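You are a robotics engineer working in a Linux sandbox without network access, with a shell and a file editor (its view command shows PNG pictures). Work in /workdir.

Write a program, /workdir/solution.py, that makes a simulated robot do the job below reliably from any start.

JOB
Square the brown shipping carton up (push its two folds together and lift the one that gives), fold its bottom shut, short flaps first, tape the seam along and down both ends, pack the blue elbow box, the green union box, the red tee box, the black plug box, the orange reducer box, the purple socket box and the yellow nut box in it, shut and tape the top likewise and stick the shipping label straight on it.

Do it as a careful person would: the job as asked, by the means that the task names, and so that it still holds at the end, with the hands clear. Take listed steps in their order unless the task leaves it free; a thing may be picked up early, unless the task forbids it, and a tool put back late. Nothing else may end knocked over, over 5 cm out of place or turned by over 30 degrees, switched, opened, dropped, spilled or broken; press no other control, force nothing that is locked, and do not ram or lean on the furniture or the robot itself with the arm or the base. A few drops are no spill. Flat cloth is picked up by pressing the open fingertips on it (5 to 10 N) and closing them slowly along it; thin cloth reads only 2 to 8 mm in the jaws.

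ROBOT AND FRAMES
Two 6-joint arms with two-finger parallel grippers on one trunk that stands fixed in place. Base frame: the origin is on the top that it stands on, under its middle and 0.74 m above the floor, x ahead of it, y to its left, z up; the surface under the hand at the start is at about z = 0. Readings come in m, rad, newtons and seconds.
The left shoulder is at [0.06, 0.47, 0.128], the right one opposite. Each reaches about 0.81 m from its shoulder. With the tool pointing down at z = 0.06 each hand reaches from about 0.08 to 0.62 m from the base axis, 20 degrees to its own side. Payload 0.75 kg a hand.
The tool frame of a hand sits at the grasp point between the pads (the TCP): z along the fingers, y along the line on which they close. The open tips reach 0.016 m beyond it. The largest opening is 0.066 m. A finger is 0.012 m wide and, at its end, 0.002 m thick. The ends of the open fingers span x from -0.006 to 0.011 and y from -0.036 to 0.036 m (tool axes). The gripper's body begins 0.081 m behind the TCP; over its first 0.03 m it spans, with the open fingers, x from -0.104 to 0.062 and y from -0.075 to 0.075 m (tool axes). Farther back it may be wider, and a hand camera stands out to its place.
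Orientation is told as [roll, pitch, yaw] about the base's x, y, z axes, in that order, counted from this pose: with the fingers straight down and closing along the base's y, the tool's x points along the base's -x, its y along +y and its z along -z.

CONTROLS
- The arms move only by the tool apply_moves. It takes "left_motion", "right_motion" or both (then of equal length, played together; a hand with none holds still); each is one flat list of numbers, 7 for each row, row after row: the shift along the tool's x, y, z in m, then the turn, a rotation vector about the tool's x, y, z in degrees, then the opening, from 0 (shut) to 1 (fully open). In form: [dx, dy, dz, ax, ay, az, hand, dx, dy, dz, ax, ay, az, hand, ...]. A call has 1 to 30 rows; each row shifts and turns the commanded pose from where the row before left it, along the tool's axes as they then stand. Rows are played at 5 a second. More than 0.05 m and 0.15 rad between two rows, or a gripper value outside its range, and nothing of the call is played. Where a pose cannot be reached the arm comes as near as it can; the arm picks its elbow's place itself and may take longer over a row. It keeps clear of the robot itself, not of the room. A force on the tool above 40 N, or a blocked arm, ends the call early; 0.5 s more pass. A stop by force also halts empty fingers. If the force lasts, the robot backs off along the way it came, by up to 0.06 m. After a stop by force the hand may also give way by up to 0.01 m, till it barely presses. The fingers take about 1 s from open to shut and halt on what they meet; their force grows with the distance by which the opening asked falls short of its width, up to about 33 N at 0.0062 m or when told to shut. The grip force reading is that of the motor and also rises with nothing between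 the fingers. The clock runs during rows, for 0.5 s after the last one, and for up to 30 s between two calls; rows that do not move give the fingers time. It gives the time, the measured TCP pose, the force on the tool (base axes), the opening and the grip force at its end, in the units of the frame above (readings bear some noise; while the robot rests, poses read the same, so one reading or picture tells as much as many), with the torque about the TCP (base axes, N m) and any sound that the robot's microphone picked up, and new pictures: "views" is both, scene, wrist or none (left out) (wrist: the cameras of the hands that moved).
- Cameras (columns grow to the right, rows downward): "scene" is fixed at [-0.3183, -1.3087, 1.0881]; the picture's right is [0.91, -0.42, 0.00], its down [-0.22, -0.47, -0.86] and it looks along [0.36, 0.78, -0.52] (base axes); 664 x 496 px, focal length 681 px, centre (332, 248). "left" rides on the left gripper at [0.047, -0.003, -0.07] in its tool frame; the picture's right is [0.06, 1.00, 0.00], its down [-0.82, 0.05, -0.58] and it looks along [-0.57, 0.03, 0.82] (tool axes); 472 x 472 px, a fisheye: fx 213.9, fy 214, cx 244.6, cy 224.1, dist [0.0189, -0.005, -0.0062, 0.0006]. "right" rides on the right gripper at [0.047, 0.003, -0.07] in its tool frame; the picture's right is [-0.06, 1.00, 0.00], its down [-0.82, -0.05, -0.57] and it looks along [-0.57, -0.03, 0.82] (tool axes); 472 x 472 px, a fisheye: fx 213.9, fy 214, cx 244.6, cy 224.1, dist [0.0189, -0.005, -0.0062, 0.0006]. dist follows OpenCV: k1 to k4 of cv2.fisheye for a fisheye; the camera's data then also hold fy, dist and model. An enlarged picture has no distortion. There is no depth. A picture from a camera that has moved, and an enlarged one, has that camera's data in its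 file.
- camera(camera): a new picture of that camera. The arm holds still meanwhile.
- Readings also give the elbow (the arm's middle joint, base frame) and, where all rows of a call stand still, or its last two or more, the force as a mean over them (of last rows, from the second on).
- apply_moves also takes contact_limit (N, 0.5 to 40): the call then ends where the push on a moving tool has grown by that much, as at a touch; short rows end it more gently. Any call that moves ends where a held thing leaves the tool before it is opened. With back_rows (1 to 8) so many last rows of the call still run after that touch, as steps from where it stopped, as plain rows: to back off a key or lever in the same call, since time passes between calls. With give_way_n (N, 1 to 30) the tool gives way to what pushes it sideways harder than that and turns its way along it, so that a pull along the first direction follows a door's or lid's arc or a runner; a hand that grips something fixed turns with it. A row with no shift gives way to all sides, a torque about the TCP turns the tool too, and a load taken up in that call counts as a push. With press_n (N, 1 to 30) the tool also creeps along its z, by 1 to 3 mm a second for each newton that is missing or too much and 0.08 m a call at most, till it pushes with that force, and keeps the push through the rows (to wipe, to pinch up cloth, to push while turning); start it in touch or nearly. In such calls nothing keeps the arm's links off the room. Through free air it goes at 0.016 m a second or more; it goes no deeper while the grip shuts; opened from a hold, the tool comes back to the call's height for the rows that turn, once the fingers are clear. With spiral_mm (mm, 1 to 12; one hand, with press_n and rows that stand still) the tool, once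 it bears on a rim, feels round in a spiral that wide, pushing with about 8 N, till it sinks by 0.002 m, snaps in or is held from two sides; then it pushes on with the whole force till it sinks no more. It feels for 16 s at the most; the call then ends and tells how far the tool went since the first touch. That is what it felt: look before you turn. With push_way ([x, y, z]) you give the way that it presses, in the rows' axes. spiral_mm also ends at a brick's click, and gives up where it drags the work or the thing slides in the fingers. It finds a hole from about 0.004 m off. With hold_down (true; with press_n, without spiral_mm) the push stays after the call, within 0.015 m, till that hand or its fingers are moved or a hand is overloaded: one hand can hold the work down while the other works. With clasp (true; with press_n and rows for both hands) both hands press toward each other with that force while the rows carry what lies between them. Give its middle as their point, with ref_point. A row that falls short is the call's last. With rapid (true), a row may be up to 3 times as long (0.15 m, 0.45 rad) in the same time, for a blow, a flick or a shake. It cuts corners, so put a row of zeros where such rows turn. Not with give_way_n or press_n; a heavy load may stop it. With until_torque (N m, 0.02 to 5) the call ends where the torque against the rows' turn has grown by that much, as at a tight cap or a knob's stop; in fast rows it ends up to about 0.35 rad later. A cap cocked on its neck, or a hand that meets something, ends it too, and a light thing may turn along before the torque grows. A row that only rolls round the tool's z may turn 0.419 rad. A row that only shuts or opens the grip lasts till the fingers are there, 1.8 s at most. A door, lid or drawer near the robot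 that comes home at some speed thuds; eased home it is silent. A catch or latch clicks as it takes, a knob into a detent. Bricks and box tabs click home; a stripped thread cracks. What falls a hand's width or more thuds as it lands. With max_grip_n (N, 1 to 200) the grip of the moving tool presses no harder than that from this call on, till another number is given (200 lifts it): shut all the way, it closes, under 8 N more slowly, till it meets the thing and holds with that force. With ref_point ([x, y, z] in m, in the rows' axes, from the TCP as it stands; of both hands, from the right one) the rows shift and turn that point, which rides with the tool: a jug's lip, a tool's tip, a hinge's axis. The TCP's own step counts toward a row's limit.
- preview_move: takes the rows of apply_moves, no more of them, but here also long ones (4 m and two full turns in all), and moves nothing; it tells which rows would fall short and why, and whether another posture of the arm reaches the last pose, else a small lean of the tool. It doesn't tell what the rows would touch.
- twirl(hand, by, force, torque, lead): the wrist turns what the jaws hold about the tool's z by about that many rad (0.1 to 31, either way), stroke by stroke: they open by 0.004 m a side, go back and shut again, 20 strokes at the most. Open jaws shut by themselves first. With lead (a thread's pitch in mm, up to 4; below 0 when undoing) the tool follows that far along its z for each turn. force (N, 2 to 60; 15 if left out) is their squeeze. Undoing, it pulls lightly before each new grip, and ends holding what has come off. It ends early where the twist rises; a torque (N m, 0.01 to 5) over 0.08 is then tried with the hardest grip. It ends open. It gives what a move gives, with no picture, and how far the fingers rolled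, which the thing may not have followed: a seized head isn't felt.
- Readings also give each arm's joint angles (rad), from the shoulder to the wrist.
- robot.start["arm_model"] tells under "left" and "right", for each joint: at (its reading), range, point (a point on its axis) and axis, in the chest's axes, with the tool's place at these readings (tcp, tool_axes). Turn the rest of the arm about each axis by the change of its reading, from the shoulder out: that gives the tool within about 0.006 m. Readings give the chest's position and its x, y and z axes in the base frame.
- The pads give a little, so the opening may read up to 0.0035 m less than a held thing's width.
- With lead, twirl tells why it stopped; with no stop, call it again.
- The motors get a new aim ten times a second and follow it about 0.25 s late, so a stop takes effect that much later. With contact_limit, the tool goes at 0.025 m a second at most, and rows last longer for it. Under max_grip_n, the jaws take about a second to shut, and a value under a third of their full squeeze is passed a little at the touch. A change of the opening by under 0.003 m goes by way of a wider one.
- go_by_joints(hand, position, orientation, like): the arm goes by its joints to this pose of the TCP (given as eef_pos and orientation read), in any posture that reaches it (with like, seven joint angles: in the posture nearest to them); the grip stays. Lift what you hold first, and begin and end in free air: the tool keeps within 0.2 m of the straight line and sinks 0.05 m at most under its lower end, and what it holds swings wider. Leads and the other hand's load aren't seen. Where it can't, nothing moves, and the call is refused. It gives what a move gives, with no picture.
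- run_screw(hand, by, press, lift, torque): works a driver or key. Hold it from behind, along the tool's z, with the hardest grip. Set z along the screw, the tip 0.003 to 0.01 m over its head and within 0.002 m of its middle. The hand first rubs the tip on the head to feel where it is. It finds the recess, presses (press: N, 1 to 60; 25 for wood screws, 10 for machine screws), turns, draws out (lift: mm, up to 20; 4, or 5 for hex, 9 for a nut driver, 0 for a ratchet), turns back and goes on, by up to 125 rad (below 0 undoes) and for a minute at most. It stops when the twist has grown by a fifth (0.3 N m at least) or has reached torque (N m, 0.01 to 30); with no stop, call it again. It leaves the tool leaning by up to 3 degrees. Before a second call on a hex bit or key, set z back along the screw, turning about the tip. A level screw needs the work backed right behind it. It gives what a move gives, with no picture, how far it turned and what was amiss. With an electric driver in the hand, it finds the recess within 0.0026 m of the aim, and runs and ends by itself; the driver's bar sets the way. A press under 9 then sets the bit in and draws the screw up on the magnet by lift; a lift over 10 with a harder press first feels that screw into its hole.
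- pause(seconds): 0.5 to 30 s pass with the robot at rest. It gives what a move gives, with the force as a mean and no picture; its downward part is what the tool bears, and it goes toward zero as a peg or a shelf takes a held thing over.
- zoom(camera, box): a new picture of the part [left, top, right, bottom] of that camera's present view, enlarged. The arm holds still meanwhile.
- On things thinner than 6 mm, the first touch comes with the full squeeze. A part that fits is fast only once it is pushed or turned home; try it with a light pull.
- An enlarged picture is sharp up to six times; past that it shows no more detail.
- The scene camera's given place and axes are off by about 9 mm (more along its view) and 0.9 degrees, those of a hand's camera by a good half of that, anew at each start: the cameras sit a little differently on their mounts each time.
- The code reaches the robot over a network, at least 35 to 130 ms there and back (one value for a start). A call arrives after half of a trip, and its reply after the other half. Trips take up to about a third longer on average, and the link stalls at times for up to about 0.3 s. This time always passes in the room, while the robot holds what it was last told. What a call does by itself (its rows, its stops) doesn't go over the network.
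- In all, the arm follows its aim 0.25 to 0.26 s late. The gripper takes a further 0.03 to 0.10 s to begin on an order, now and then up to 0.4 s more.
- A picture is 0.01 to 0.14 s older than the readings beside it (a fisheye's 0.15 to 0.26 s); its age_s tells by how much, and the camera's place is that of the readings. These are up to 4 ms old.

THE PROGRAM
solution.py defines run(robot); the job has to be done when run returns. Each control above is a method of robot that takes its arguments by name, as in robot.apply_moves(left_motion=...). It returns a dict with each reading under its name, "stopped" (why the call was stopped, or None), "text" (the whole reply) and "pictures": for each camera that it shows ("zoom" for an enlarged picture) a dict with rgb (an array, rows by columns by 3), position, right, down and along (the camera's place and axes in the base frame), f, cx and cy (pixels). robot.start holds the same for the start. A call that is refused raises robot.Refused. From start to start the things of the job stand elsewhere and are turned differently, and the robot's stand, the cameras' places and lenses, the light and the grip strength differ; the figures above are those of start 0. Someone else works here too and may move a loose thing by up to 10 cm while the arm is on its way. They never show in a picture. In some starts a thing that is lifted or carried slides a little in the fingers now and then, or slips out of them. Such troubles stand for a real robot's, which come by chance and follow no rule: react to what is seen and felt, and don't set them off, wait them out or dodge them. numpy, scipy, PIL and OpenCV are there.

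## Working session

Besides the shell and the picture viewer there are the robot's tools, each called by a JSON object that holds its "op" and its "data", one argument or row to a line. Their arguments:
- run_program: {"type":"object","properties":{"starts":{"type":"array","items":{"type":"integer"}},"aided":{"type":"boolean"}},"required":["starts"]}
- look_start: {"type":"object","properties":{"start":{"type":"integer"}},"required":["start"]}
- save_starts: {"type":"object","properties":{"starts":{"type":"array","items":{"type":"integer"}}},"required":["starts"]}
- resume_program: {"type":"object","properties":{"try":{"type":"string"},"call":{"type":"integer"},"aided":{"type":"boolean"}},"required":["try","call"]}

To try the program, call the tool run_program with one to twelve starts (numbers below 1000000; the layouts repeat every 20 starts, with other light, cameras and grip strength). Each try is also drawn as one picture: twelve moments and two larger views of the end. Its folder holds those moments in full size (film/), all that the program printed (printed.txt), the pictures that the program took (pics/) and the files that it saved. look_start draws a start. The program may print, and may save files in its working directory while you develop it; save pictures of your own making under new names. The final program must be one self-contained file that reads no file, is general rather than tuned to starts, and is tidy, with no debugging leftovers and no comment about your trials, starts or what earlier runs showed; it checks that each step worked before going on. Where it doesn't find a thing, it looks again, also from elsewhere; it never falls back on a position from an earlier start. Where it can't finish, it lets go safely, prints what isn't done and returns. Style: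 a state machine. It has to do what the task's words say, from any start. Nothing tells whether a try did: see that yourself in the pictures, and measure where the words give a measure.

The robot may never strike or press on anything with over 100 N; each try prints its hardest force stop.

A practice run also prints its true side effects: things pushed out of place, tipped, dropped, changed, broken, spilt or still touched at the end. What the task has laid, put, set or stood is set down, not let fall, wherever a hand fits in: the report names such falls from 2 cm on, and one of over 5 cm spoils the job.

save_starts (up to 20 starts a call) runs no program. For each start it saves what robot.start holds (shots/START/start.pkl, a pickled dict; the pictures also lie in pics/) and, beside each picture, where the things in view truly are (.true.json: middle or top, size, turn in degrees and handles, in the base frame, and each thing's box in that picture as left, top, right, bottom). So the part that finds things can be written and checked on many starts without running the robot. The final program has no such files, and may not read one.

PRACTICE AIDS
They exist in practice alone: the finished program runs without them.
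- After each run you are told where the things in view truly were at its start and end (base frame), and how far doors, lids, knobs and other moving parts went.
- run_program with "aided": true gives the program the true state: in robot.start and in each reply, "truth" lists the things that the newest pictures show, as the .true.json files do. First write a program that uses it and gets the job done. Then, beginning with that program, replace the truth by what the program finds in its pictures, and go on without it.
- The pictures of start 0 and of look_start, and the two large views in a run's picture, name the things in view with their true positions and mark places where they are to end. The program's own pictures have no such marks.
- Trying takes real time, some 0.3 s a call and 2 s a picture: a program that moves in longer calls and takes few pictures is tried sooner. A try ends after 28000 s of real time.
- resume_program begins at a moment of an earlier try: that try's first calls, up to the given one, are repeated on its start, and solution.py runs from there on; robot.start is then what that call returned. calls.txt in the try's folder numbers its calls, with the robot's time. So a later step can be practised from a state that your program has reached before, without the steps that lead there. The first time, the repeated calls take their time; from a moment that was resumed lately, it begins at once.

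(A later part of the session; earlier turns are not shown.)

```bash
cd /workdir; cat src/a_geometry.py src/b_arm.py src/c_things.py src/d_belief.py
```

```text
"""Set up, tape, pack, close and label a shipping carton with two arms.

The job is a state machine (class Job). It rests on three layers:
  Belief and Eyes  keep one Gaussian estimate of the things, the cameras' mounts and the
                   arms' reading errors, and refine it by fitting model edges to pictures;
  Arms             moves the true fingertips, and plans joint paths round all that is known;
  the skills       each do one piece of handwork and are checked by looking afterwards.
Lengths are in metres; angles in the skills are in degrees, elsewhere in radians.
"""
import collections
import contextlib
import itertools

import cv2
import numpy as np

cv2.setNumThreads(1)

DEG = np.pi / 180
X, Y, Z = np.eye(3)
FLAT = np.array([1.0, 1.0, 0.0])
HANDS = ("left", "right")
SIDE = {"left": 1, "right": -1}
OTHER = {"left": "right", "right": "left"}


class Trouble(Exception):
    """A step could not be done as planned; then names the state to go on from, if it is another one."""

    def __init__(self, text, then=None):
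        super().__init__(text)
        self.then = then


class Slipped(Trouble):
    """A thing has left the fingers."""

    def __init__(self, name):
        super().__init__(f"the {name} slipped out of the fingers")
        self.name = name


class NoWay(Trouble):
    """The arms cannot take the poses that a piece of work needs."""


class NoPath(Trouble):
    """The planner found no way between two postures."""


# ---------------------------------------------------------------- geometry

def norm(v):
    return float(np.linalg.norm(v))


def unit(v):
    v = np.asarray(v, float)
    return v / (np.linalg.norm(v, axis=-1, keepdims=True) + 1e-12)


def wrap(angle, period=2 * np.pi):
    return (angle + period / 2) % period - period / 2


def rot(vector):
    return cv2.Rodrigues(np.asarray(vector, float))[0]


def rotvec(R):
    return cv2.Rodrigues(np.ascontiguousarray(R))[0].ravel()


def turn(axis, angle):
    """Rotation about base axis 0, 1 or 2; an array of angles gives an array of matrices."""
    c, s = np.cos(angle), np.sin(angle)
    i, j = (axis + 1) % 3, (axis + 2) % 3
    R = np.zeros(np.shape(angle) + (3, 3))
    R[..., axis, axis] = 1
    R[..., i, i] = R[..., j, j] = c
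    R[..., j, i], R[..., i, j] = s, -s
    return R


def cross(a, b):
    return np.array([a[1] * b[2] - a[2] * b[1], a[2] * b[0] - a[0] * b[2], a[0] * b[1] - a[1] * b[0]])


def frame(z, y):
    """Tool axes with the fingers along z, closing as nearly as possible along y."""
    z = unit(z)
    y = unit(y - z * (y @ z))
    return np.column_stack([cross(y, z), y, z])


def heading(azimuth, pitch=0.0):
    """Unit vector of an azimuth and a downward pitch, both in degrees."""
    a, p = azimuth * DEG, pitch * DEG
    return np.array([np.cos(a) * np.cos(p), np.sin(a) * np.cos(p), -np.sin(p)])


def azimuth_of(v):
    return np.arctan2(v[1], v[0]) / DEG


def distance_outside(excess):
    """Signed distance from a box, given by how much a point exceeds its extent along each axis."""
    return np.linalg.norm(np.maximum(excess, 0), axis=-1) + np.minimum(excess.max(axis=-1), 0)


def ramp(value, zero, one):
    return np.clip((value - zero) / (one - zero), 0, 1)


# ---------------------------------------------------------------- arm model

ELBOW_AT = np.array([0.0596, 0.0, 0.3])
UPPER_ARM, FOREARM, HAND_LENGTH = norm(ELBOW_AT), 0.3, 0.1997
ELBOW_BEND = np.arctan2(ELBOW_AT[0], ELBOW_AT[2])
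JOINT_AXES = (2, 1, 1, 2, 1, 2)
JOINT_LOW = np.array([-3.054, -1.815, 0.035, -3.054, -1.832, -3.054])
JOINT_HIGH = np.array([3.054, 1.2217, 3.106, 3.054, 2.199, 3.054])
SHOULDER = {h: np.array([0.06, 0.47 * SIDE[h], 0.128]) for h in HANDS}
FINGERS_DOWN = np.diag([-1.0, 1.0, -1.0])
FINGERS_LEVEL = frame(X, Y)
HALF_ROLL = np.diag([-1.0, -1.0, 1.0])
TIP = 0.016
FULL_OPENING = 0.066


def links(hand, q):
    """Elbow, wrist, TCP and the frame after each joint, for one posture or an array of them."""
    q = np.asarray(q, float)
    frames = [turn(2, q[..., 0])]
    for j in range(1, 6):
        frames.append(frames[-1] @ turn(JOINT_AXES[j], q[..., j]))
    elbow = SHOULDER[hand] + frames[1] @ ELBOW_AT
    wrist = elbow + FOREARM * frames[2][..., 2]
    return elbow, wrist, wrist + HAND_LENGTH * frames[5][..., 2], frames


def forward(hand, q):
    _, _, tcp, frames = links(hand, q)
    return tcp, frames[5]


def postures(hand, p, R):
    """The two postures (wrist bent either way) that give a TCP pose, or each of an array of poses; none if out of reach."""
    x, y, z = (p - HAND_LENGTH * R[..., 2] - SHOULDER[hand]).T
    out = np.hypot(x, y)
    dist = np.hypot(out, z)
    if not 0.08 < dist.min() <= dist.max() < UPPER_ARM + FOREARM:
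        return []
    bend = np.arccos((dist ** 2 - UPPER_ARM ** 2 - FOREARM ** 2) / (2 * UPPER_ARM * FOREARM))
    lift = np.arctan2(out, z) - ELBOW_BEND - np.arctan2(FOREARM * np.sin(bend), UPPER_ARM + FOREARM * np.cos(bend))
    arm = [np.arctan2(y, x), lift, bend + ELBOW_BEND]
    M = (turn(1, -lift - arm[2]) @ turn(2, -arm[0]) @ R).T
    a, b, c = np.arctan2(M[2, 1], M[2, 0]), np.arccos(np.clip(M[2, 2], -1, 1)), np.arctan2(M[1, 2], -M[0, 2])
    return [np.array(arm + [a, b, c]).T, np.array(arm + [wrap(a + np.pi), -b, wrap(c + np.pi)]).T]


def inverse(hand, p, R, near):
    return min(postures(hand, p, R), key=lambda q: np.abs(q - near).sum(), default=None)


def joint_margin(q):
    return np.minimum(q - JOINT_LOW, JOINT_HIGH - q).min(axis=-1)


def gravity_torques(hand, q, load=0.0):
    elbow, wrist, tcp, frames = links(hand, q)
    R, shoulder = frames[5], SHOULDER[hand]
    masses = [(0.8, (shoulder + elbow) / 2, 1), (0.7, (elbow + wrist) / 2, 2),
              (0.9, wrist + R @ [-0.01, 0, 0.08], 5), (load, tcp + R @ [0.07, 0, -0.03], 5)]
    torques = np.zeros(6)
    for j, pivot in enumerate((shoulder, shoulder, elbow, wrist, wrist, wrist)):
        moment = sum(mass * (centre - pivot) for mass, centre, last in masses if last >= j)
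        axis = frames[j][:, JOINT_AXES[j]]
        torques[j] = 9.81 * (moment[0] * axis[1] - moment[1] * axis[0])
    return torques


def joint_lag(torques, way):
    """How far the joints come to rest from their aim, by load and last direction of travel."""
    t = torques
    rising = np.array([-4, -4.3 + t[1], -6.5 + 0.83 * t[2], -5, -5.5 + 6 * t[4], -4.5])
    falling = np.array([4, 11.1 + 4.7 * t[1], 1.2 + 3.8 * t[2], 5, 5.8 + 6 * t[4], 4.2])
    return (rising * (1 + way) + falling * (1 - way)) / 2000


FINGER_BALLS = np.array([[0.004, 0.002, 0.010, 0.006], [0.004, 0.007, -0.008, 0.011],
                         [0.004, 0.015, -0.032, 0.018], [0.004, 0.021, -0.06, 0.023]])
BODY_BALLS = np.array([[0, 0.055, -0.1, 0.021], [0, -0.055, -0.1, 0.021], [0, 0.02, -0.104, 0.025],
                       [0, -0.02, -0.104, 0.025], [0.044, 0, -0.088, 0.019], [-0.045, 0, -0.11, 0.027],
                       [-0.079, 0, -0.108, 0.026], [0, 0, -0.148, 0.037]])
UPPER_BALLS, ARM_BALLS, FINGERS, LOAD = 3, 10, slice(10, 18), slice(26, None)


def arm_balls(hand, q, opening, carried=()):
    """Balls (x, y, z, radius) that cover an arm, its hand and what it holds, for an array of postures."""
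    elbow, wrist, tcp, frames = links(hand, np.atleast_2d(q))
    own = np.vstack([FINGER_BALLS, FINGER_BALLS * [1, -1, 1, 1], BODY_BALLS, *carried])
    apart = np.outer(np.r_[[0.5] * 4, [-0.5] * 4, np.zeros(len(own) - 8)], Y)
    local = own[:, :3] + np.reshape(opening, (-1, 1, 1)) * apart
    centres = [SHOULDER[hand] + t * frames[1][..., 2] for t in (0.09, 0.16, 0.23)]
    centres += [elbow + frames[1] @ [-0.04, side, 0] for side in (-0.022, 0.022)]
    centres += [elbow + t * (wrist - elbow) for t in np.linspace(0.12, 1, 5)]
    centres = np.concatenate([np.stack(centres, axis=1), tcp[:, None] + local @ frames[5].transpose(0, 2, 1)], axis=1)
    radii = np.r_[0.03, 0.028, 0.028, 0.04, 0.04, 0.04, 0.033, 0.033, 0.036, 0.04, own[:, 3]]
    return np.concatenate([centres, np.broadcast_to(radii[:, None], centres.shape[:2] + (1,))], axis=2)


def ball_gaps(a, b):
    """Least gap between two sets of balls, per posture."""
    gaps = np.linalg.norm(a[:, :, None, :3] - b[:, None, :, :3], axis=3) - a[:, :, None, 3] - b[:, None, :, 3]
    return gaps.min(axis=(1, 2))


def read_pose(reply, hand):
    roll, pitch, yaw = reply[hand + "_orientation"]
    R = turn(2, yaw) @ turn(1, pitch) @ turn(0, roll) @ FINGERS_DOWN
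    return np.array(reply[hand + "_eef_pos"], float), R


def read_joints(reply, hand):
    q = np.array(reply[hand + "_joint angles"], float)[[0, 1, 3, 4, 5, 6]]
    if hand == "left":
        q[[0, 3, 5]] *= -1
    return q


# ---------------------------------------------------------------- models of the things

class Solid:
    """A convex body between a lower and an upper outline, both counter-clockwise about its z."""

    def __init__(self, low, high, colour):
        low, high = np.array(low, float), np.array(high, float)
        k = len(low)
        i = np.arange(k)
        following = (i + 1) % k
        self.normals = np.vstack([unit(np.cross(low[following] - low, high - low)), -Z, Z])
        self.offsets = (self.normals * np.vstack([low, low[0], high[0]])).sum(axis=1)
        self.corners = np.vstack([low, high])
        self.starts = np.vstack([low, low, high])
        self.ends = np.vstack([high, low[following], high[following]])
        self.faces = np.column_stack([np.r_[i, i, i], np.r_[(i - 1) % k, np.full(k, k), np.full(k, k + 1)]])
        self.drawn = np.ones(3 * k, bool)
        self.half = np.abs(self.corners).max(axis=0)
        self.colour = colour

    def hit(self, origin, rays):
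        """How far each ray runs before it enters the solid (inf if it misses), and through which face."""
        slope = rays @ self.normals.T
        slope[np.abs(slope) < 1e-9] = 1e-9
        t = (self.offsets - self.normals @ origin) / slope
        entering = np.where(slope < 0, t, -np.inf)
        face = entering.argmax(axis=1)
        enter = entering[np.arange(len(rays)), face]
        leave = np.where(slope > 0, t, np.inf).min(axis=1)
        return np.where((enter < leave) & (enter > 0), enter, np.inf), face


def rectangle(x0, x1, y0, y1, z):
    return [(x0, y0, z), (x1, y0, z), (x1, y1, z), (x0, y1, z)]


def cuboid(x, y, z, colour, drawn=True):
    solid = Solid(*(rectangle(-x / 2, x / 2, -y / 2, y / 2, level) for level in (-z / 2, z / 2)), colour)
    solid.drawn[:] = drawn
    return solid


def cylinder(radius, length, colour, sides=20):
    ring = radius * turn(2, np.arange(sides) * 2 * np.pi / sides)[:, :, 0]
    return Solid(ring - length / 2 * Z, ring + length / 2 * Z, colour)


def attitude(state):
    """Axes of a state that begins x, y, z, yaw, roll, pitch."""
    return turn(2, state[3]) @ turn(1, state[5]) @ turn(0, state[4])


def as_state(p, R):
    return np.r_[p, np.arctan2(R[1, 0], R[0, 0]), np.arctan2(R[2, 1], R[2, 2]), -np.arcsin(np.clip(R[2, 0], -1, 1))]


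class Rigid:
    """Solids fixed to one another; the state is x, y, z, yaw, roll, pitch."""

    def __init__(self, *parts):
        self.solids = [solid for solid, _ in parts]
        self.places = np.array([place for _, place in parts], float)

    def place(self, state):
        R = attitude(state)
        return np.repeat(R[None], len(self.solids), axis=0), state[:3] + self.places @ R.T


LENGTH, WIDTH, CARD, FLAP = 0.22, 0.15, 0.004, 0.075
LONG_HINGE, SHORT_HINGE = 0.0507, 0.047
SKEW, UPPER, LOWER = 6, 7, 11
FRONT, RIGHT, BACK, LEFT = range(4)
ON_FLAPS, ON_BOTTOM, CARTON_FLOOR = LONG_HINGE + FLAP, LONG_HINGE + CARD / 2, 2 * CARD


class Carton:
    """Four hinged walls and eight flaps.

    The state goes on with the angle between the front and the end walls, and the folds of the
    upper and the lower flaps (inward is positive) in the order front, right, back, left.
    The carton's x runs along the seam and its z toward the upper flaps.
    """

    def __init__(self):
        self.hinges = np.array([LONG_HINGE, SHORT_HINGE] * 2)
        walls = [cuboid(span, CARD, 2 * h, "card") for span, h in zip([LENGTH, WIDTH] * 2, self.hinges)]
        flaps = [cuboid(span, CARD, FLAP, "card") for span in [LENGTH, WIDTH - 0.006] * 2]
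        self.solids = walls + flaps + flaps

    @staticmethod
    def folds(skew):
        across = WIDTH / 2 * np.array([np.cos(skew), np.sin(skew), 0])
        return np.array([i * LENGTH / 2 * X + j * across for i, j in ((-1, -1), (1, -1), (1, 1), (-1, 1))])

    def place(self, state):
        folds = self.folds(state[SKEW])
        following = folds[[1, 2, 3, 0]]
        along = unit(following - folds)
        inward = np.column_stack([-along[:, 1], along[:, 0], np.zeros(4)])
        middles = (folds + following) / 2 - CARD / 2 * inward
        axes, centres = [np.stack([along, inward, np.tile(Z, (4, 1))], axis=2)], [middles]
        for first, up in ((UPPER, 1), (LOWER, -1)):
            c, s = np.cos(state[first:first + 4, None]), np.sin(state[first:first + 4, None])
            outward = c * up * Z + s * inward
            axes.append(np.stack([up * along, c * inward - s * up * Z, outward], axis=2))
            centres.append(middles + up * self.hinges[:, None] * Z + FLAP / 2 * outward)
        R = attitude(state)
        return R @ np.concatenate(axes), state[:3] + np.concatenate(centres) @ R.T


class Fingers:
    """A hand's two fingers in its tool frame; the state is the opening."""

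    def __init__(self):
        self.solids = []
        for side in (1, -1):
            root, middle, end = ((x0, x1, *sorted((-0.001 * side, y * side))) for x0, x1, y in
                                 ((-0.022, 0.03, 0.055), (-0.008, 0.016, 0.021), (-0.0005, 0.009, 0.001)))
            front = Solid(rectangle(*middle, -0.02), rectangle(*end, 0.02), "black")
            rear = Solid(rectangle(*root, -0.025), rectangle(*middle, 0.025), "black")
            front.drawn[4:8] = rear.drawn[:] = False
            self.solids += [front, rear]

    @staticmethod
    def place(state):
        y = state[0] / 2 + 0.001
        return np.array([np.eye(3)] * 4), np.array([(0, s * y, TIP - back) for s in (1, -1) for back in (0.02, 0.065)])


BOXES = ("blue", "green", "red", "black", "orange", "purple", "yellow")
BOX_SIZE = np.array([0.06, 0.042, 0.036])
PRINT_AT = np.array([0, -0.006, 0.018])
FEEDER_SIZE, LABEL_ON_FEEDER = np.array([0.117, 0.1065, 0.073]), np.array([0, -0.026, 0.039])
LABEL_WIDTH, LABEL_LENGTH = 0.076, 0.114
ROLL, ROLLER = np.array([0.035, 0.0095, 0]), np.array([0.1415, -0.0495, 0])
ROLLER_RADIUS, GUN_WIDTH = 0.012, 0.058


class Label:
    """A chain of strips along its y, from the middle of the end that is gripped; the state goes on with the bends."""

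    STRIPS = 4

    def __init__(self):
        self.solids = [cuboid(LABEL_WIDTH, LABEL_LENGTH / self.STRIPS, 0.001, "paper")] * self.STRIPS

    def place(self, state):
        axes = attitude(state) @ turn(0, -np.r_[0, np.cumsum(state[6:])])
        along = axes[:, :, 1] * LABEL_LENGTH / self.STRIPS
        return axes, state[:3] + np.cumsum(along, axis=0) - along / 2


MODELS = {name: Rigid((cuboid(*BOX_SIZE, name), (0, 0, 0))) for name in BOXES}
MODELS["black"] = Rigid((cuboid(*BOX_SIZE, "black"), (0, 0, 0)), (cuboid(0.0526, 0.024, 0.0004, "print"), PRINT_AT))
MODELS["carton"] = Carton()
MODELS["left fingers"] = MODELS["right fingers"] = Fingers()
FEEDER_BODY, SHEET = (cuboid(*FEEDER_SIZE, "slate"), (0, 0.0043, 0)), cuboid(LABEL_WIDTH, LABEL_LENGTH, 0.001, "paper")
MODELS["feeder"], MODELS["bare feeder"] = Rigid(FEEDER_BODY, (SHEET, LABEL_ON_FEEDER)), Rigid(FEEDER_BODY)
MODELS["label"] = Label()
MODELS["leaflet"] = Rigid((cuboid(0.1, 0.42, 0.302, "", False), (0.05, 0, 0.156)),
                          (cuboid(0.001, 0.099, 0.067, "card"), (-0.001, -0.1025, 0.0505)),
                          (cuboid(0.001, 0.08, 0.045, "card", False), (-0.001, 0.1, 0.055)),
                          (cuboid(0.001, 0.05, 0.035, "card", False), (-0.001, 0.151, 0.224)))
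MODELS["gun"] = Rigid((cuboid(0.131, 0.022, 0.032, "red"), (-0.088, -0.017, 0)),
                      (cylinder(0.053, 0.048, "tape"), ROLL),
                      (cylinder(0.037, 0.054, "red"), ROLL),
                      (cylinder(ROLLER_RADIUS + 0.001, 0.049, "tape", 12), ROLLER),
                      (cylinder(ROLLER_RADIUS - 0.001, 0.052, "black", 12), ROLLER))

THINGS = ("carton", "gun", "feeder", "leaflet", *BOXES, "label", "bare feeder")
MASS = {"gun": 0.35, **dict.fromkeys(BOXES, 0.05)}
CARRIED_BALLS = {name: np.array([[-0.013, 0, 0, 0.029], [0.013, 0, 0, 0.029]]) for name in BOXES}
CARRIED_BALLS["label"] = np.array([[0, 0.03, 0.008, 0.04], [0, 0.08, -0.006, 0.045]])
CARRIED_BALLS["gun"] = np.array([[-0.138, -0.017, 0, 0.02], [-0.1, -0.017, 0, 0.02],
                                 *([*(ROLL + 0.024 * heading(azimuth)), 0.038] for azimuth in range(0, 360, 72)),
                                 [0.1, -0.025, 0, 0.028], *([*ROLLER[:2], z, 0.013] for z in (-0.016, 0.016))])


def fixture(centre, size, lean=0.0):
    return cuboid(*size, ""), turn(1, lean), np.array(centre, float)


POLE = [fixture((-0.082, 0, 0.36), (0.042, 0.042, 0.68), -0.273), fixture((0, 0, 0.045), (0.09, 0.09, 0.09))]
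ARM_BASE = {h: [fixture(SHOULDER[h] - 0.043 * Z, (0.1, 0.1, 0.17)), fixture(SHOULDER[h] - 0.11 * Z, (0.19, 0.19, 0.036)),
                fixture(SHOULDER[h] - [0.14, 0, 0.088], (0.14, 0.11, 0.08))] for h in HANDS}
FIXTURES = POLE + ARM_BASE["left"] + ARM_BASE["right"]


# ---------------------------------------------------------------- estimate

OFFSET, FLEX, DRIFT, BASE, MOUNT = (slice(6 * i, 6 * i + 6) for i in range(5))
ARM_SPREAD = np.r_[np.array([1, 1, 1, 2.5, 2, 2]) * DEG, 0, 0.002, 0.003, 0.01, 0.01, 0.01,
                   np.array([0.08, 0.08, 0.1, 0.15, 0.15, 0.15]) * DEG,
                   [0.5 * DEG] * 3, [0.004] * 3, [0.4 * DEG] * 3, [0.0035] * 3]
CAMERA_AT = {h: np.array([0.047, -0.003 * SIDE[h], -0.0695]) for h in HANDS}
CAMERA_AXES = {h: frame([-0.574, 0.0344 * SIDE[h], 0.818], [-0.819, 0.049 * SIDE[h], -0.575]) for h in HANDS}


def twists(axes, points):
    """Columns (spin, shift at the origin) for turning about each axis through its point."""
    return np.vstack([np.transpose(axes), np.cross(points, axes).T])


def free_twists(R, p):
    """Columns for turning about, and then shifting along, the axes R at the point p."""
    return np.hstack([twists(R.T, np.tile(p, (3, 1))), np.vstack([np.zeros((3, 3)), R])])


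class Belief:
    """One Gaussian over the things' states, the arms' reading errors and the cameras' mounts."""

    def __init__(self):
        self.mean, self.cov, self.slot = np.zeros(0), np.zeros((0, 0)), {}
        self.holder = {}
        self.load = {h: 0.0 for h in HANDS}
        self.read = {h: np.zeros(6) for h in HANDS}
        self.absent = set()
        for name in THINGS:
            size = {"carton": LOWER + 4, "label": 5 + Label.STRIPS}.get(name, 6)
            self.set(name, np.zeros(size), np.zeros(size))
        self.absent = set(THINGS)
        for h in HANDS:
            self.set(h, np.zeros(len(ARM_SPREAD)), ARM_SPREAD)
            self.set(h + " fingers", [FULL_OPENING], [0.0003])
            self.holder[h + " fingers"] = h
        self.set("scene", np.zeros(6), [0.8 * DEG] * 3 + [0.009] * 3)

    def __getitem__(self, name):
        return self.mean[self.slot[name]]

    def __contains__(self, name):
        return name in self.slot and name not in self.absent

    def things(self):
        return [name for name in self.slot if name in MODELS and name not in self.absent]

    def set(self, name, values, spread, first=0):
        """Start a state (or its entries from first on) afresh."""
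        if name not in self.slot:
            self.slot[name] = slice(len(self.mean), len(self.mean) + len(values))
            self.mean, self.cov = np.pad(self.mean, (0, len(values))), np.pad(self.cov, (0, len(values)))
        self.absent.discard(name)
        i = self.slot[name].start + first + np.arange(len(values))
        self.mean[i] = values
        self.cov[i, :] = self.cov[:, i] = 0
        self.cov[i, i] = np.square(spread)

    def loosen(self, name, spread, first=0):
        i = self.slot[name].start + first + np.arange(len(spread))
        self.cov[i, i] += np.square(spread)

    def stretch(self, name, direction):
        """Allow for one more unknown change, which moves the first entries of a state together."""
        i = self.slot[name].start + np.arange(len(direction))
        self.cov[np.ix_(i, i)] += np.outer(direction, direction)

    def tie(self, name, eye, twists):
        """A thing found on the bench in one picture is off by as much as that picture's camera."""
        p, i = self[name][:3], self.slot[name].start + np.arange(4)
        shift, sight = np.cross(twists[:3].T, p).T + twists[3:], p - eye
        G = np.vstack([shift - np.outer(sight / min(sight[2], -0.3 * norm(sight)), shift[2]), twists[2]]) * [[1], [1], [0], [1]]
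        shared = G @ self.cov
        self.cov[i, :] += shared
        self.cov[:, i] += shared.T
        self.cov[np.ix_(i, i)] += shared @ G.T

    def take_up(self, name, hand, spread):
        """From now on a thing's state is told in a hand's tool frame."""
        (p, R), (tool_p, tool_R) = self.pose(name), self.tool(hand)
        self.set(name, as_state((p - tool_p) @ tool_R, tool_R.T @ R), spread)
        self.holder[name], self.load[hand] = hand, MASS.get(name, 0.0)

    def let_go(self, name, spread):
        self.set(name, as_state(*self.pose(name)), spread)
        self.load[self.holder.pop(name)] = 0.0

    def held_by(self, hand):
        return next((name for name, holder in self.holder.items() if holder == hand and name in THINGS), None)

    def spread(self, name):
        return np.sqrt(np.diag(self.cov)[self.slot[name]])

    def note_posture(self, hand, q):
        """The part of an arm's error that no model explains fades as its joints travel."""
        keep = np.exp(-np.abs(q - self.read[hand]).sum() / 1.5)
        i = np.arange(len(self.mean))[self.slot[hand]][DRIFT]
        self.mean[i] *= keep
        self.cov[i, :] *= keep
        self.cov[:, i] *= keep
        self.cov[i, i] += (1 - keep ** 2) * ARM_SPREAD[DRIFT] ** 2
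        self.read[hand] = q

    def joint_error(self, hand, q):
        """True minus read joint angles."""
        e = self[hand]
        return e[OFFSET] + e[FLEX] * gravity_torques(hand, q, self.load[hand]) + e[DRIFT]

    def base(self, hand):
        """Turn and shift that take the arm's nominal place to its true one."""
        e = self[hand][BASE]
        R = rot(e[:3])
        return R, SHOULDER[hand] + e[3:] - R @ SHOULDER[hand]

    def true_joints(self, hand):
        return self.read[hand] + self.joint_error(hand, self.read[hand])

    def tool(self, hand):
        """The true pose of a TCP."""
        p, R = forward(hand, self.true_joints(hand))
        base_R, base_p = self.base(hand)
        return base_R @ p + base_p, base_R @ R

    def tool_twists(self, hand):
        """How the true tool moves with every entry of the estimate."""
        elbow, wrist, _, frames = links(hand, self.true_joints(hand))
        joints = twists([F[:, k] for F, k in zip(frames, JOINT_AXES)], [SHOULDER[hand]] * 2 + [elbow] + [wrist] * 3)
        J = np.zeros((6, len(self.mean)))
        own = J[:, self.slot[hand]]
        own[:, OFFSET] = own[:, DRIFT] = joints
        own[:, FLEX] = joints * gravity_torques(hand, self.read[hand], self.load[hand])
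        own[:, BASE] = free_twists(np.eye(3), SHOULDER[hand])
        return J

    def parts(self, name, state=None):
        """Axes and centres of a thing's solids in the base frame."""
        axes, centres = MODELS[name].place(self[name] if state is None else state)
        if name in self.holder:
            p, R = self.tool(self.holder[name])
            return R @ axes, p + centres @ R.T
        return axes, centres

    def pose(self, name):
        p, R = self[name][:3].copy(), attitude(self[name])
        if name in self.holder:
            tool_p, tool_R = self.tool(self.holder[name])
            return tool_p + tool_R @ p, tool_R @ R
        return p, R

    def solids(self, names):
        return [part for name in names for part in zip(MODELS[name].solids, *self.parts(name))]

    @contextlib.contextmanager
    def supposing(self):
        """Whatever is changed within is taken back afterwards."""
        before, kept = self.snapshot(), (dict(self.holder), dict(self.load), set(self.absent))
        try:
            yield
        finally:
            self.restore(before)
            self.holder, self.load, self.absent = kept

    def snapshot(self):
        return self.mean.copy(), self.cov.copy()

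    def restore(self, snapshot):
        self.mean, self.cov = snapshot[0].copy(), snapshot[1].copy()
```

```bash
cd /workdir; cat src/e_view.py
```

```text
# ---------------------------------------------------------------- pictures

# hue and its tolerance (degrees), least and greatest saturation, least and greatest brightness
COLOURS = {"card": (33, 8, 0.24, 0.8, 0.05, 1.3), "tape": (30, 10, 0.5, 1.1, 0.15, 1.6),
           "blue": (218, 16, 0.4, 1.1, 0.25, 1.6), "green": (138, 25, 0.32, 1.1, 0.15, 1.6),
           "red": (0, 9, 0.42, 1.1, 0.2, 1.6), "orange": (19.5, 7, 0.5, 1.1, 0.3, 1.6),
           "purple": (261, 18, 0.32, 1.1, 0.2, 1.6), "yellow": (47, 8, 0.5, 1.1, 0.3, 1.6),
           "black": (0, 999, -1, 0.4, -1, 0.42), "slate": (0, 999, -1, 0.55, -1, 0.5),
           "paper": (0, 999, -1, 0.2, 0.75, 9), "print": (0, 999, -1, 0.3, 0.45, 9),
           "grey": (0, 999, -1, 0.4, -1, 0.95)}
NEAREST = 0.036  # a camera shows nothing sharply that is nearer


def likeness(rgb, colour, rim=False):
    """From 0 to 1: how well white-balanced pixels fit a named colour (paler, on a thin or glossy rim)."""
    hue, tolerance, dull, vivid, dark, bright = COLOURS[colour]
    if rim and colour in (*BOXES, "tape"):
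        tolerance, dull, bright = tolerance + 5, dull * 0.45, bright + 0.12
    h, s, v = np.moveaxis(cv2.cvtColor(np.ascontiguousarray(rgb), cv2.COLOR_RGB2HSV), 2, 0)
    fit = ramp(np.abs(wrap(h - hue, 360)), tolerance + 3, tolerance - 3)
    fit *= ramp(s, dull - 0.05, dull + 0.05) * ramp(s, vivid + 0.05, vivid - 0.05)
    return fit * ramp(v, dark - 0.04, dark + 0.04) * ramp(v, bright + 0.06, bright - 0.06)


def robot_likeness(rgb):
    """From 0 to 1: dark and without colour, as the arms and the rim of a fisheye are."""
    top = rgb.max(axis=-1)
    return ramp(top, 0.52, 0.42) * np.maximum(ramp((top - rgb.min(axis=-1)) / (top + 1e-3), 0.3, 0.2), top < 0.06)


class View:
    """A picture, with the white of the bench scaled to one, and the camera that took it."""

    def __init__(self, picture, camera, belief, balls, white=None):
        self.camera, self.belief = camera, belief
        rgb = picture["rgb"].astype(np.float32)
        self.white = self.find_white(rgb) if white is None else white
        self.rgb = cv2.GaussianBlur(rgb / self.white, (0, 0), 0.6)
        self.size = np.array(rgb.shape[1::-1])
        self.focal = np.array([picture["f"], picture.get("fy", picture["f"])])
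        self.centre = np.array([picture["cx"], picture["cy"]]) - 0.5
        self.dist = picture["dist"] if picture.get("model") == "fisheye" else None
        self.told_p = np.array(picture["position"], float)
        self.told_R = frame(picture["along"], np.array(picture["down"], float))
        self.balls = balls
        if camera != "scene":
            self.in_tool = forward(camera, belief.read[camera])[1].T @ self.told_R
        self.place()

    @staticmethod
    def find_white(rgb):
        pixels = rgb[::4, ::4].reshape(-1, 3)
        top = pixels.max(axis=1)
        plain = pixels[(top - pixels.min(axis=1) < 0.24 * top) & (top > 110) & (top < 252)]
        if len(plain) < 50:
            return np.full(3, 200, np.float32)
        level = plain.sum(axis=1)
        return np.median(plain[level >= np.percentile(level, 40)], axis=0)

    def place(self):
        """Put the camera where the estimate has it."""
        if self.camera == "scene":
            e = self.belief["scene"]
            self.p, self.R = self.told_p + e[3:], rot(e[:3]) @ self.told_R
        else:
            e = self.belief[self.camera][MOUNT]
            p, R = self.belief.tool(self.camera)
            self.p, self.R = p + R @ (CAMERA_AT[self.camera] + e[3:]), R @ rot(e[:3]) @ self.in_tool

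    def twists(self):
        """How the camera moves with every entry of the estimate."""
        belief = self.belief
        if self.camera == "scene":
            J = np.zeros((6, len(belief.mean)))
            J[:, belief.slot["scene"]] = free_twists(np.eye(3), self.p)
        else:
            J = belief.tool_twists(self.camera)
            J[:, belief.slot[self.camera]][:, MOUNT] = free_twists(belief.tool(self.camera)[1], self.p)
        return J

    def bend(self, angle):
        k, a = self.dist, angle * angle
        return angle * (1 + a * (k[0] + a * (k[1] + a * (k[2] + a * k[3]))))

    def pixels(self, points):
        local = (points - self.p) @ self.R
        if self.dist is None:
            return self.centre + self.focal * local[..., :2] / np.maximum(local[..., 2:], 1e-3)
        r = np.hypot(local[..., 0], local[..., 1]) + 1e-12
        angle = np.minimum(np.arctan2(r, local[..., 2]), 1.5)
        return self.centre + self.focal * local[..., :2] * (self.bend(angle) / r)[..., None]

    def rays(self, pixels):
        xy = (np.asarray(pixels, float) - self.centre) / self.focal
        if self.dist is None:
            return unit(np.concatenate([xy, np.ones(xy.shape[:-1] + (1,))], axis=-1)) @ self.R.T
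        r = np.hypot(xy[..., 0], xy[..., 1])[..., None] + 1e-12
        angle = np.minimum(r, 1.4)
        for _ in range(3):
            angle = np.minimum(angle + r - self.bend(angle), 1.5)
        return np.concatenate([xy / r * np.sin(angle), np.cos(angle)], axis=-1) @ self.R.T

    def shows(self, pixels):
        inside = ((pixels > 2) & (pixels < self.size - 3)).all(axis=-1)
        if self.dist is not None:
            inside &= np.linalg.norm((pixels - self.centre) / self.focal, axis=-1) < 1.07
        return inside

    def sample(self, pixels, image=None):
        """Values of the picture (or of a map made from it) at a two-dimensional array of pixels."""
        return cv2.remap(self.rgb if image is None else image, pixels.astype(np.float32), None,
                         cv2.INTER_LINEAR, borderMode=cv2.BORDER_CONSTANT)


def cast(origin, rays, solids):
    """Distance, index and normal of the first of the placed solids that each ray meets."""
    depth, index, normal = np.full(len(rays), np.inf), np.full(len(rays), -1), np.zeros((len(rays), 3))
    for i, (solid, R, p) in enumerate(solids):
        away = p - origin
        reach, dist = norm(solid.half), norm(away)
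        near = np.flatnonzero(rays @ away > (np.sqrt(dist ** 2 - reach ** 2) if dist > reach else -dist))
        if len(near):
            t, face = solid.hit(-away @ R, rays[near] @ R)
            nearer = t < depth[near]
            k = near[nearer]
            depth[k], index[k], normal[k] = t[nearer], i, solid.normals[face[nearer]] @ R.T
    return depth, index, normal


def behind_balls(origin, points, balls):
    """Which points are hidden from the origin by any of the balls (x, y, z, radius)."""
    if not len(balls):
        return np.zeros(len(points), bool)
    sight, away = points - origin, balls[:, :3] - origin
    dist = np.linalg.norm(sight, axis=1, keepdims=True)
    along = np.clip(sight / dist @ away.T, 0, dist)
    return ((away ** 2).sum(axis=1) - along ** 2 < balls[:, 3] ** 2).any(axis=1)


class Outline:
    """Points on the visible outlines of some things, and the picture's edges near them."""

    PEAKS = 4

    def __init__(self, view, names, only=None):
        belief, self.view = view.belief, view
        self.owners = [(name, i) for name in belief.things() for i in range(len(MODELS[name].solids))]
        solids = belief.solids(belief.things()) + FIXTURES
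        found = [self.points_on(k, *solids[k]) for k, (name, i) in enumerate(self.owners)
                 if name in names and only in (None, i)]
        solid, edge, local, point, outward = (np.concatenate(column) for column in zip(*found))
        sight = point - view.p
        dist = np.linalg.norm(sight, axis=1, keepdims=True)
        nudge = np.minimum(0.0015, 0.008 * dist) * outward
        _, inner, inner_normal = cast(view.p, unit(sight - nudge), solids)
        depth, outer, outer_normal = cast(view.p, unit(sight + 4 * nudge), solids)
        colours = np.array([part[0].colour for part in solids] + [""])
        alike = (colours[outer] == colours[solid]) & (outer >= 0)
        distinct = ((inner_normal * outer_normal).sum(axis=1) < 0.8) | (depth > dist[:, 0] + 0.025)
        keep = ((inner == solid) & (depth > dist[:, 0] - 0.004) & (~alike | distinct) & (dist[:, 0] > NEAREST)
                & view.shows(view.pixels(point)) & ~behind_balls(view.p, point, view.balls))
        self.solid, self.local, self.point, self.dist = solid[keep], local[keep], point[keep], dist[keep, 0]
        self.colour, self.alike, self.behind = colours[solid[keep]], alike[keep], colours[outer[keep]]
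        self.name, self.part = (np.array(column)[self.solid] for column in zip(*self.owners))
        _, group, crowd = np.unique(self.solid * 1000 + edge[keep], return_inverse=True, return_counts=True)
        self.share = np.minimum(1, 4 / crowd[group])
        self.pixel = view.pixels(self.point)
        stretch = np.stack([view.pixels(self.point + 1e-5 * axis) - self.pixel for axis in (X, Y, Z)], axis=2) / 1e-5
        tangent = unit(np.einsum("nij,nj->ni", stretch, np.cross(sight[keep], outward[keep])))
        self.normal = np.column_stack([tangent[:, 1], -tangent[:, 0]])
        self.gradient = np.einsum("ni,nij->nj", self.normal, stretch)
        sign = np.sign((self.gradient * outward[keep]).sum(axis=1, keepdims=True))
        self.normal, self.gradient = self.normal * sign, self.gradient * sign

    def points_on(self, index, solid, R, p):
        view = self.view
        eye = (view.p - p) @ R
        facing = solid.normals @ eye > solid.offsets
        edges = np.flatnonzero(solid.drawn & (facing[solid.faces[:, 0]] != facing[solid.faces[:, 1]]))
        a, b = solid.starts[edges], solid.ends[edges]
        span = np.linalg.norm(unit(a - eye) - unit(b - eye), axis=1) * view.focal[0]
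        counts = np.clip(span / 7 + 0.6, 0, 20).astype(int) * (np.linalg.norm(b - a, axis=1) > 0.005)
        k = np.repeat(np.arange(len(edges)), counts)
        t = (np.arange(len(k)) - np.repeat(np.cumsum(counts) - counts, counts) + 0.8) / (counts[k] + 0.6)
        local = a[k] + (b - a)[k] * t[:, None]
        outward = unit(np.cross((b - a)[k], local - eye))
        outward *= np.sign((outward * (local - solid.corners.mean(axis=0))).sum(axis=1, keepdims=True))
        return np.full(len(k), index), edges[k], local, p + local @ R.T, outward @ R.T

    def jacobian(self):
        """How far the points move across their edges with every entry of the estimate."""
        belief = self.view.belief
        moved = np.hstack([np.cross(self.point, self.gradient), self.gradient])
        J = -moved @ self.view.twists()
        for name in np.unique(self.name):
            own, state = self.name == name, belief[name]
            for j, step in enumerate(1e-5 * np.eye(len(state)), belief.slot[name].start):
                axes, centres = belief.parts(name, state + step)
                shifted = centres[self.part[own]] + np.einsum("nij,nj->ni", axes[self.part[own]], self.local[own])
                J[own, j] = ((shifted - self.point[own]) * self.gradient[own]).sum(axis=1) / 1e-5
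            if name in belief.holder:
                J[own] += moved[own] @ belief.tool_twists(belief.holder[name])
        return J

    def search(self, window):
        """Offsets and strengths of the best few edges across each point, and whether it is hidden."""
        offsets = np.arange(-window - 4, window + 4.1, 0.5)
        rgb = self.view.sample(self.pixel[:, None] + self.normal[:, None] * offsets[:, None])
        own = np.zeros(rgb.shape[:2])
        for colour in np.unique(self.colour):
            own[self.colour == colour] = likeness(rgb[self.colour == colour], colour, rim=True)
        dark = robot_likeness(rgb)
        dark[np.isin(self.colour, ("black", "slate")) | np.isin(self.behind, ("black", "slate"))] = 0
        step = np.linalg.norm(np.diff(np.log(rgb + 0.15), axis=1), axis=2)
        step = step[:, :-1] + step[:, 1:]
        middle, before, after = step[:, 7:-7], step[:, 6:-8], step[:, 8:-6]
        inside = np.maximum(own[:, 2:-14], own[:, 5:-11])
        outside = np.minimum(own[:, 14:-2], own[:, 16:])
        fitting = np.where(self.alike[:, None], 0.6 * np.maximum(own[:, 14:-2], own[:, 16:]), 1 - outside)
        suiting = inside * fitting * (1 - np.minimum(dark[:, 14:-2], dark[:, 16:]))
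        centre = len(offsets) // 2
        hidden = dark[:, centre - 6:centre + 9].mean(axis=1) > 0.35
        black = (self.name == "black") & ~self.alike
        if black.any():
            suiting[black], hidden[black] = self.black_edges(rgb[black], inside[black], self.colour[black] == "print")
        strength = ramp(middle, 0.025, 0.16) * suiting * (middle > before) * (middle >= after)
        strength *= 0.6 + 0.4 * ramp(middle, 0, 0.6)
        exact = offsets[8:-8] + 0.25 * (after - before) / np.maximum(2 * middle - before - after, 1e-6)
        best = np.argsort(-strength, axis=1)[:, :self.PEAKS]
        return np.take_along_axis(exact, best, 1), np.take_along_axis(strength, best, 1), hidden

    @staticmethod
    def black_edges(rgb, inside, on_print):
        """Gloss can make the black box grey, so its edges are told by which side is brighter. Against dark it has none."""
        level, grey, centre = np.log(rgb.mean(axis=2) + 0.15), likeness(rgb, "grey"), rgb.shape[1] // 2
        rise = level[:, 10:-6] - level[:, 6:-10]
        suiting = np.where(on_print[:, None], ramp(-rise, 0.03, 0.15) * inside * np.maximum(grey[:, 10:-6], grey[:, 12:-4]),
                           ramp(rise, 0.03, 0.15) * np.maximum(grey[:, 4:-12], grey[:, 6:-10]))
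        dim = rgb[:, centre:centre + 9].max(axis=(1, 2)) < 0.5
        return suiting, ~on_print & dim & (grey[:, centre - 4:centre].min(axis=1) > 0.5)


class Match:
    """Which outline points of a fit could be seen, and which of them met an edge in the picture."""

    def __init__(self, name=(), part=(), counted=(), matched=()):
        self.name, self.part = np.array(name, str), np.array(part, int)
        self.counted, self.matched = np.array(counted, bool), np.array(matched, bool)

    def tally(self, name, part=None):
        own = (self.name == name) & (self.part == (self.part if part is None else part))
        return int(self.counted[own].sum()), int(self.matched[own].sum())

    def confirms(self, name, part=None, least=10):
        seen, matched = self.tally(name, part)
        return matched >= least and matched >= (0.4 if name == "label" else 0.6) * seen

    def denies(self, name, part=None):
        seen, matched = self.tally(name, part)
        return seen >= 14 and matched < (0.3 if name == "label" else 0.45) * seen

    def doubts(self, name):
        seen, matched = self.tally(name)
        return seen >= 30 and matched < 0.75 * seen

    def flaws(self, name):
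        """The parts of a thing that are plainly in view and do not fit."""
        return [part for part in np.unique(self.part[self.name == name])
                if self.denies(name, part) and self.tally(name, part)[0] >= 16]


def fit_edges(views, names, rounds=4):
    """Refine the estimate with pictures (one per camera at the most) by the outlines of some things."""
    belief = views[0].belief
    start = belief.mean.copy()
    for freedom in np.geomspace(1, 0.05, rounds):
        for view in views:
            view.place()
        outlines = [o for o in (Outline(view, names) for view in views) if len(o.point)]
        if not outlines:
            belief.mean = start
            return Match()
        name, part, share, alike = (np.concatenate([getattr(o, k) for o in outlines])
                                    for k in ("name", "part", "share", "alike"))
        grain = np.concatenate([np.hypot(0.45, 0.0008 * o.view.focal[0] / o.dist) for o in outlines])
        J = np.vstack([o.jacobian() for o in outlines])
        used = np.flatnonzero(J.any(axis=0))
        J, prior = J[:, used], belief.cov[np.ix_(used, used)]
        doubt = np.minimum(freedom * np.sqrt(((J @ prior) * J).sum(axis=1)), 22)
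        window = int(np.clip(2.5 * doubt.max(), 6, 50))
        offsets, strength, hidden = (np.concatenate(column) for column in zip(*(o.search(window) for o in outlines)))
        so_far, shift = J @ (belief.mean - start)[used], np.zeros(len(J))
        for cooling in (1, 1, 0.7, 0.5, 0.35, 0.25):
            width = np.hypot(1.3 * grain, cooling * doubt)[:, None]
            vote = strength * np.exp(-0.5 * ((offsets - shift[:, None]) / width) ** 2)
            total = vote.sum(axis=1) + 1e-9
            target = (vote * offsets).sum(axis=1) / total
            weight = total / (total + 0.12) * share / (grain ** 2 + (0.4 * cooling * doubt) ** 2)
            information = (J.T * weight) @ J
            spread = np.eye(len(used)) + information @ prior
            pull = np.linalg.solve(spread, J.T @ (weight * (target + so_far)))
            shift = J @ (prior @ pull) - so_far
        belief.mean = start + belief.cov[:, used] @ pull
    cov = belief.cov - belief.cov[:, used] @ np.linalg.solve(spread, information) @ belief.cov[used]
    belief.cov = (cov + cov.T) / 2
    for view in views:
        view.place()
    matched = ((strength > 0.15) & (np.abs(offsets - shift[:, None]) < 1 + 1.5 * grain[:, None])).any(axis=1)
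    match = Match(name, part, matched | (~hidden & ~alike), matched)
    match.outlines = outlines
    return match


class ColourMap:
    """Where a picture speaks for (+1) or against (-1) a thing, and where it cannot tell (0)."""

    CELL = 4

    def __init__(self, view, name):
        self.view, self.name, belief = view, name, view.belief
        self.grid = np.stack(np.meshgrid(*(np.arange(1.5, n, self.CELL) for n in view.size)), axis=-1)
        self.rays = view.rays(self.grid.reshape(-1, 2))
        others = belief.solids([n for n in belief.things() if n != name]) + FIXTURES
        self.depth = cast(view.p, self.rays, others)[0]
        self.depth[behind_balls(view.p, view.p + 2 * self.rays, view.balls) | ~view.shows(self.grid).ravel()] = 0
        self.to_bench = np.where(self.rays[:, 2] < -0.02, -view.p[2] / np.minimum(self.rays[:, 2], -0.02), 9)
        self.free = (self.depth > self.to_bench - 0.03).reshape(self.grid.shape[:2])
        self.maps = {}

    def enlarge(self, cells):
        return cv2.resize(cells.astype(np.float32), None, fx=self.CELL, fy=self.CELL)[:self.view.size[1], :self.view.size[0]]

    def __getitem__(self, colour):
        if colour not in self.maps:
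            rgb = self.view.rgb
            like = likeness(rgb, colour)
            if colour in ("black", "slate"):
                like *= self.enlarge(cv2.erode(self.free.astype(np.uint8), np.ones((3, 3), np.uint8)))
            if self.name in BOXES:
                like = self.filled(like)
            known = np.maximum(like, 1 - robot_likeness(rgb)) * self.enlarge(self.depth.reshape(self.free.shape) > 0)
            self.maps[colour] = cv2.GaussianBlur((2 * like - 1) * known, (0, 0), 1.0)
        return self.maps[colour]

    @staticmethod
    def filled(like):
        """A box's colour, spread over the white labels that it surrounds."""
        mask = cv2.morphologyEx((like > 0.4).astype(np.uint8), cv2.MORPH_CLOSE, np.ones((7, 7), np.uint8))
        for contour in cv2.findContours(mask, cv2.RETR_EXTERNAL, cv2.CHAIN_APPROX_SIMPLE)[0]:
            cv2.fillConvexPoly(mask, cv2.convexHull(contour), 1)
        return mask.astype(np.float32)

    def patches(self, colour, height):
        """Place at a height, and area, of the free patches of a colour on the bench."""
        mask = (self.view.sample(self.grid, self[colour]) > 0.2) & self.free
        count, _, stats, centres = cv2.connectedComponentsWithStats(mask.astype(np.uint8))
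        rays = self.view.rays(centres[1:] * self.CELL + 1.5)
        reach = (height - self.view.p[2]) / np.minimum(rays[:, 2], -1e-3)
        areas = stats[1:, cv2.CC_STAT_AREA] * (self.CELL * reach / self.view.focal[0]) ** 2
        return [(p, area) for p, area in zip(self.view.p + reach[:, None] * rays, areas)
                if -0.05 < p[0] < 0.68 and abs(p[1]) < 0.62]

    def scores(self, state, shifts, turns):
        """Mean support for the thing at a state moved by each turn and shift, and the area that this rests on."""
        view = self.view
        solids = list(zip(MODELS[self.name].solids, *view.belief.parts(self.name, state)))
        depth, index, _ = cast(view.p, self.rays, solids)
        colours = np.array([part[0].colour.replace("print", self.name) for part in solids] + [""])[index]
        seen = np.flatnonzero((depth < self.depth) & ~np.isin(colours, ("", "paper")))
        total = np.zeros((len(turns), len(shifts)))
        if not len(seen):
            return total, 0.0
        area = ((self.CELL * depth[seen] / view.focal[0]) ** 2).sum()
        seen = seen[np.linspace(0, len(seen) - 1, min(len(seen), 220)).astype(int)]
        local = view.p + depth[seen, None] * self.rays[seen] - state[:3]
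        for colour in np.unique(colours[seen]):
            points = (local[colours[seen] == colour] @ turn(2, turns).transpose(0, 2, 1))[:, None] + shifts[:, None]
            pixels = view.pixels(points.reshape(total.size, -1, 3) + state[:3])
            total += view.sample(pixels, self[colour]).sum(axis=1).reshape(total.shape)
        return total / len(seen), area


def best_by_colour(maps, guesses, reach, swing):
    """The state near any of the guesses that the colours support best, and that support (up to one)."""
    def improve(state, reach, swing, count):
        steps = np.linspace(-reach, reach, count)
        shifts = np.array([(x, y, 0) for x in steps for y in steps])
        turns = np.linspace(-swing, swing, 5 if swing else 1)
        scores, areas = zip(*(m.scores(state, shifts, turns) for m in maps))
        total = sum(score * area for score, area in zip(scores, areas))
        i, j = np.unravel_index(total.argmax(), total.shape)
        state = state.copy()
        state[:3] += shifts[j]
        state[3] += turns[i]
        return total[i, j], sum(areas), state

    tried = [improve(np.array(guess, float), reach, swing, int(np.clip(reach / 0.007, 3, 6)) * 2 + 1) for guess in guesses]
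    total, area, state = max(tried, key=lambda result: result[0])
    for _ in range(2):
        reach, swing = reach / 3, swing / 2.5
        total, area, state = improve(state, reach, swing, 7)
    return state, total / (area + 1e-9), area
```

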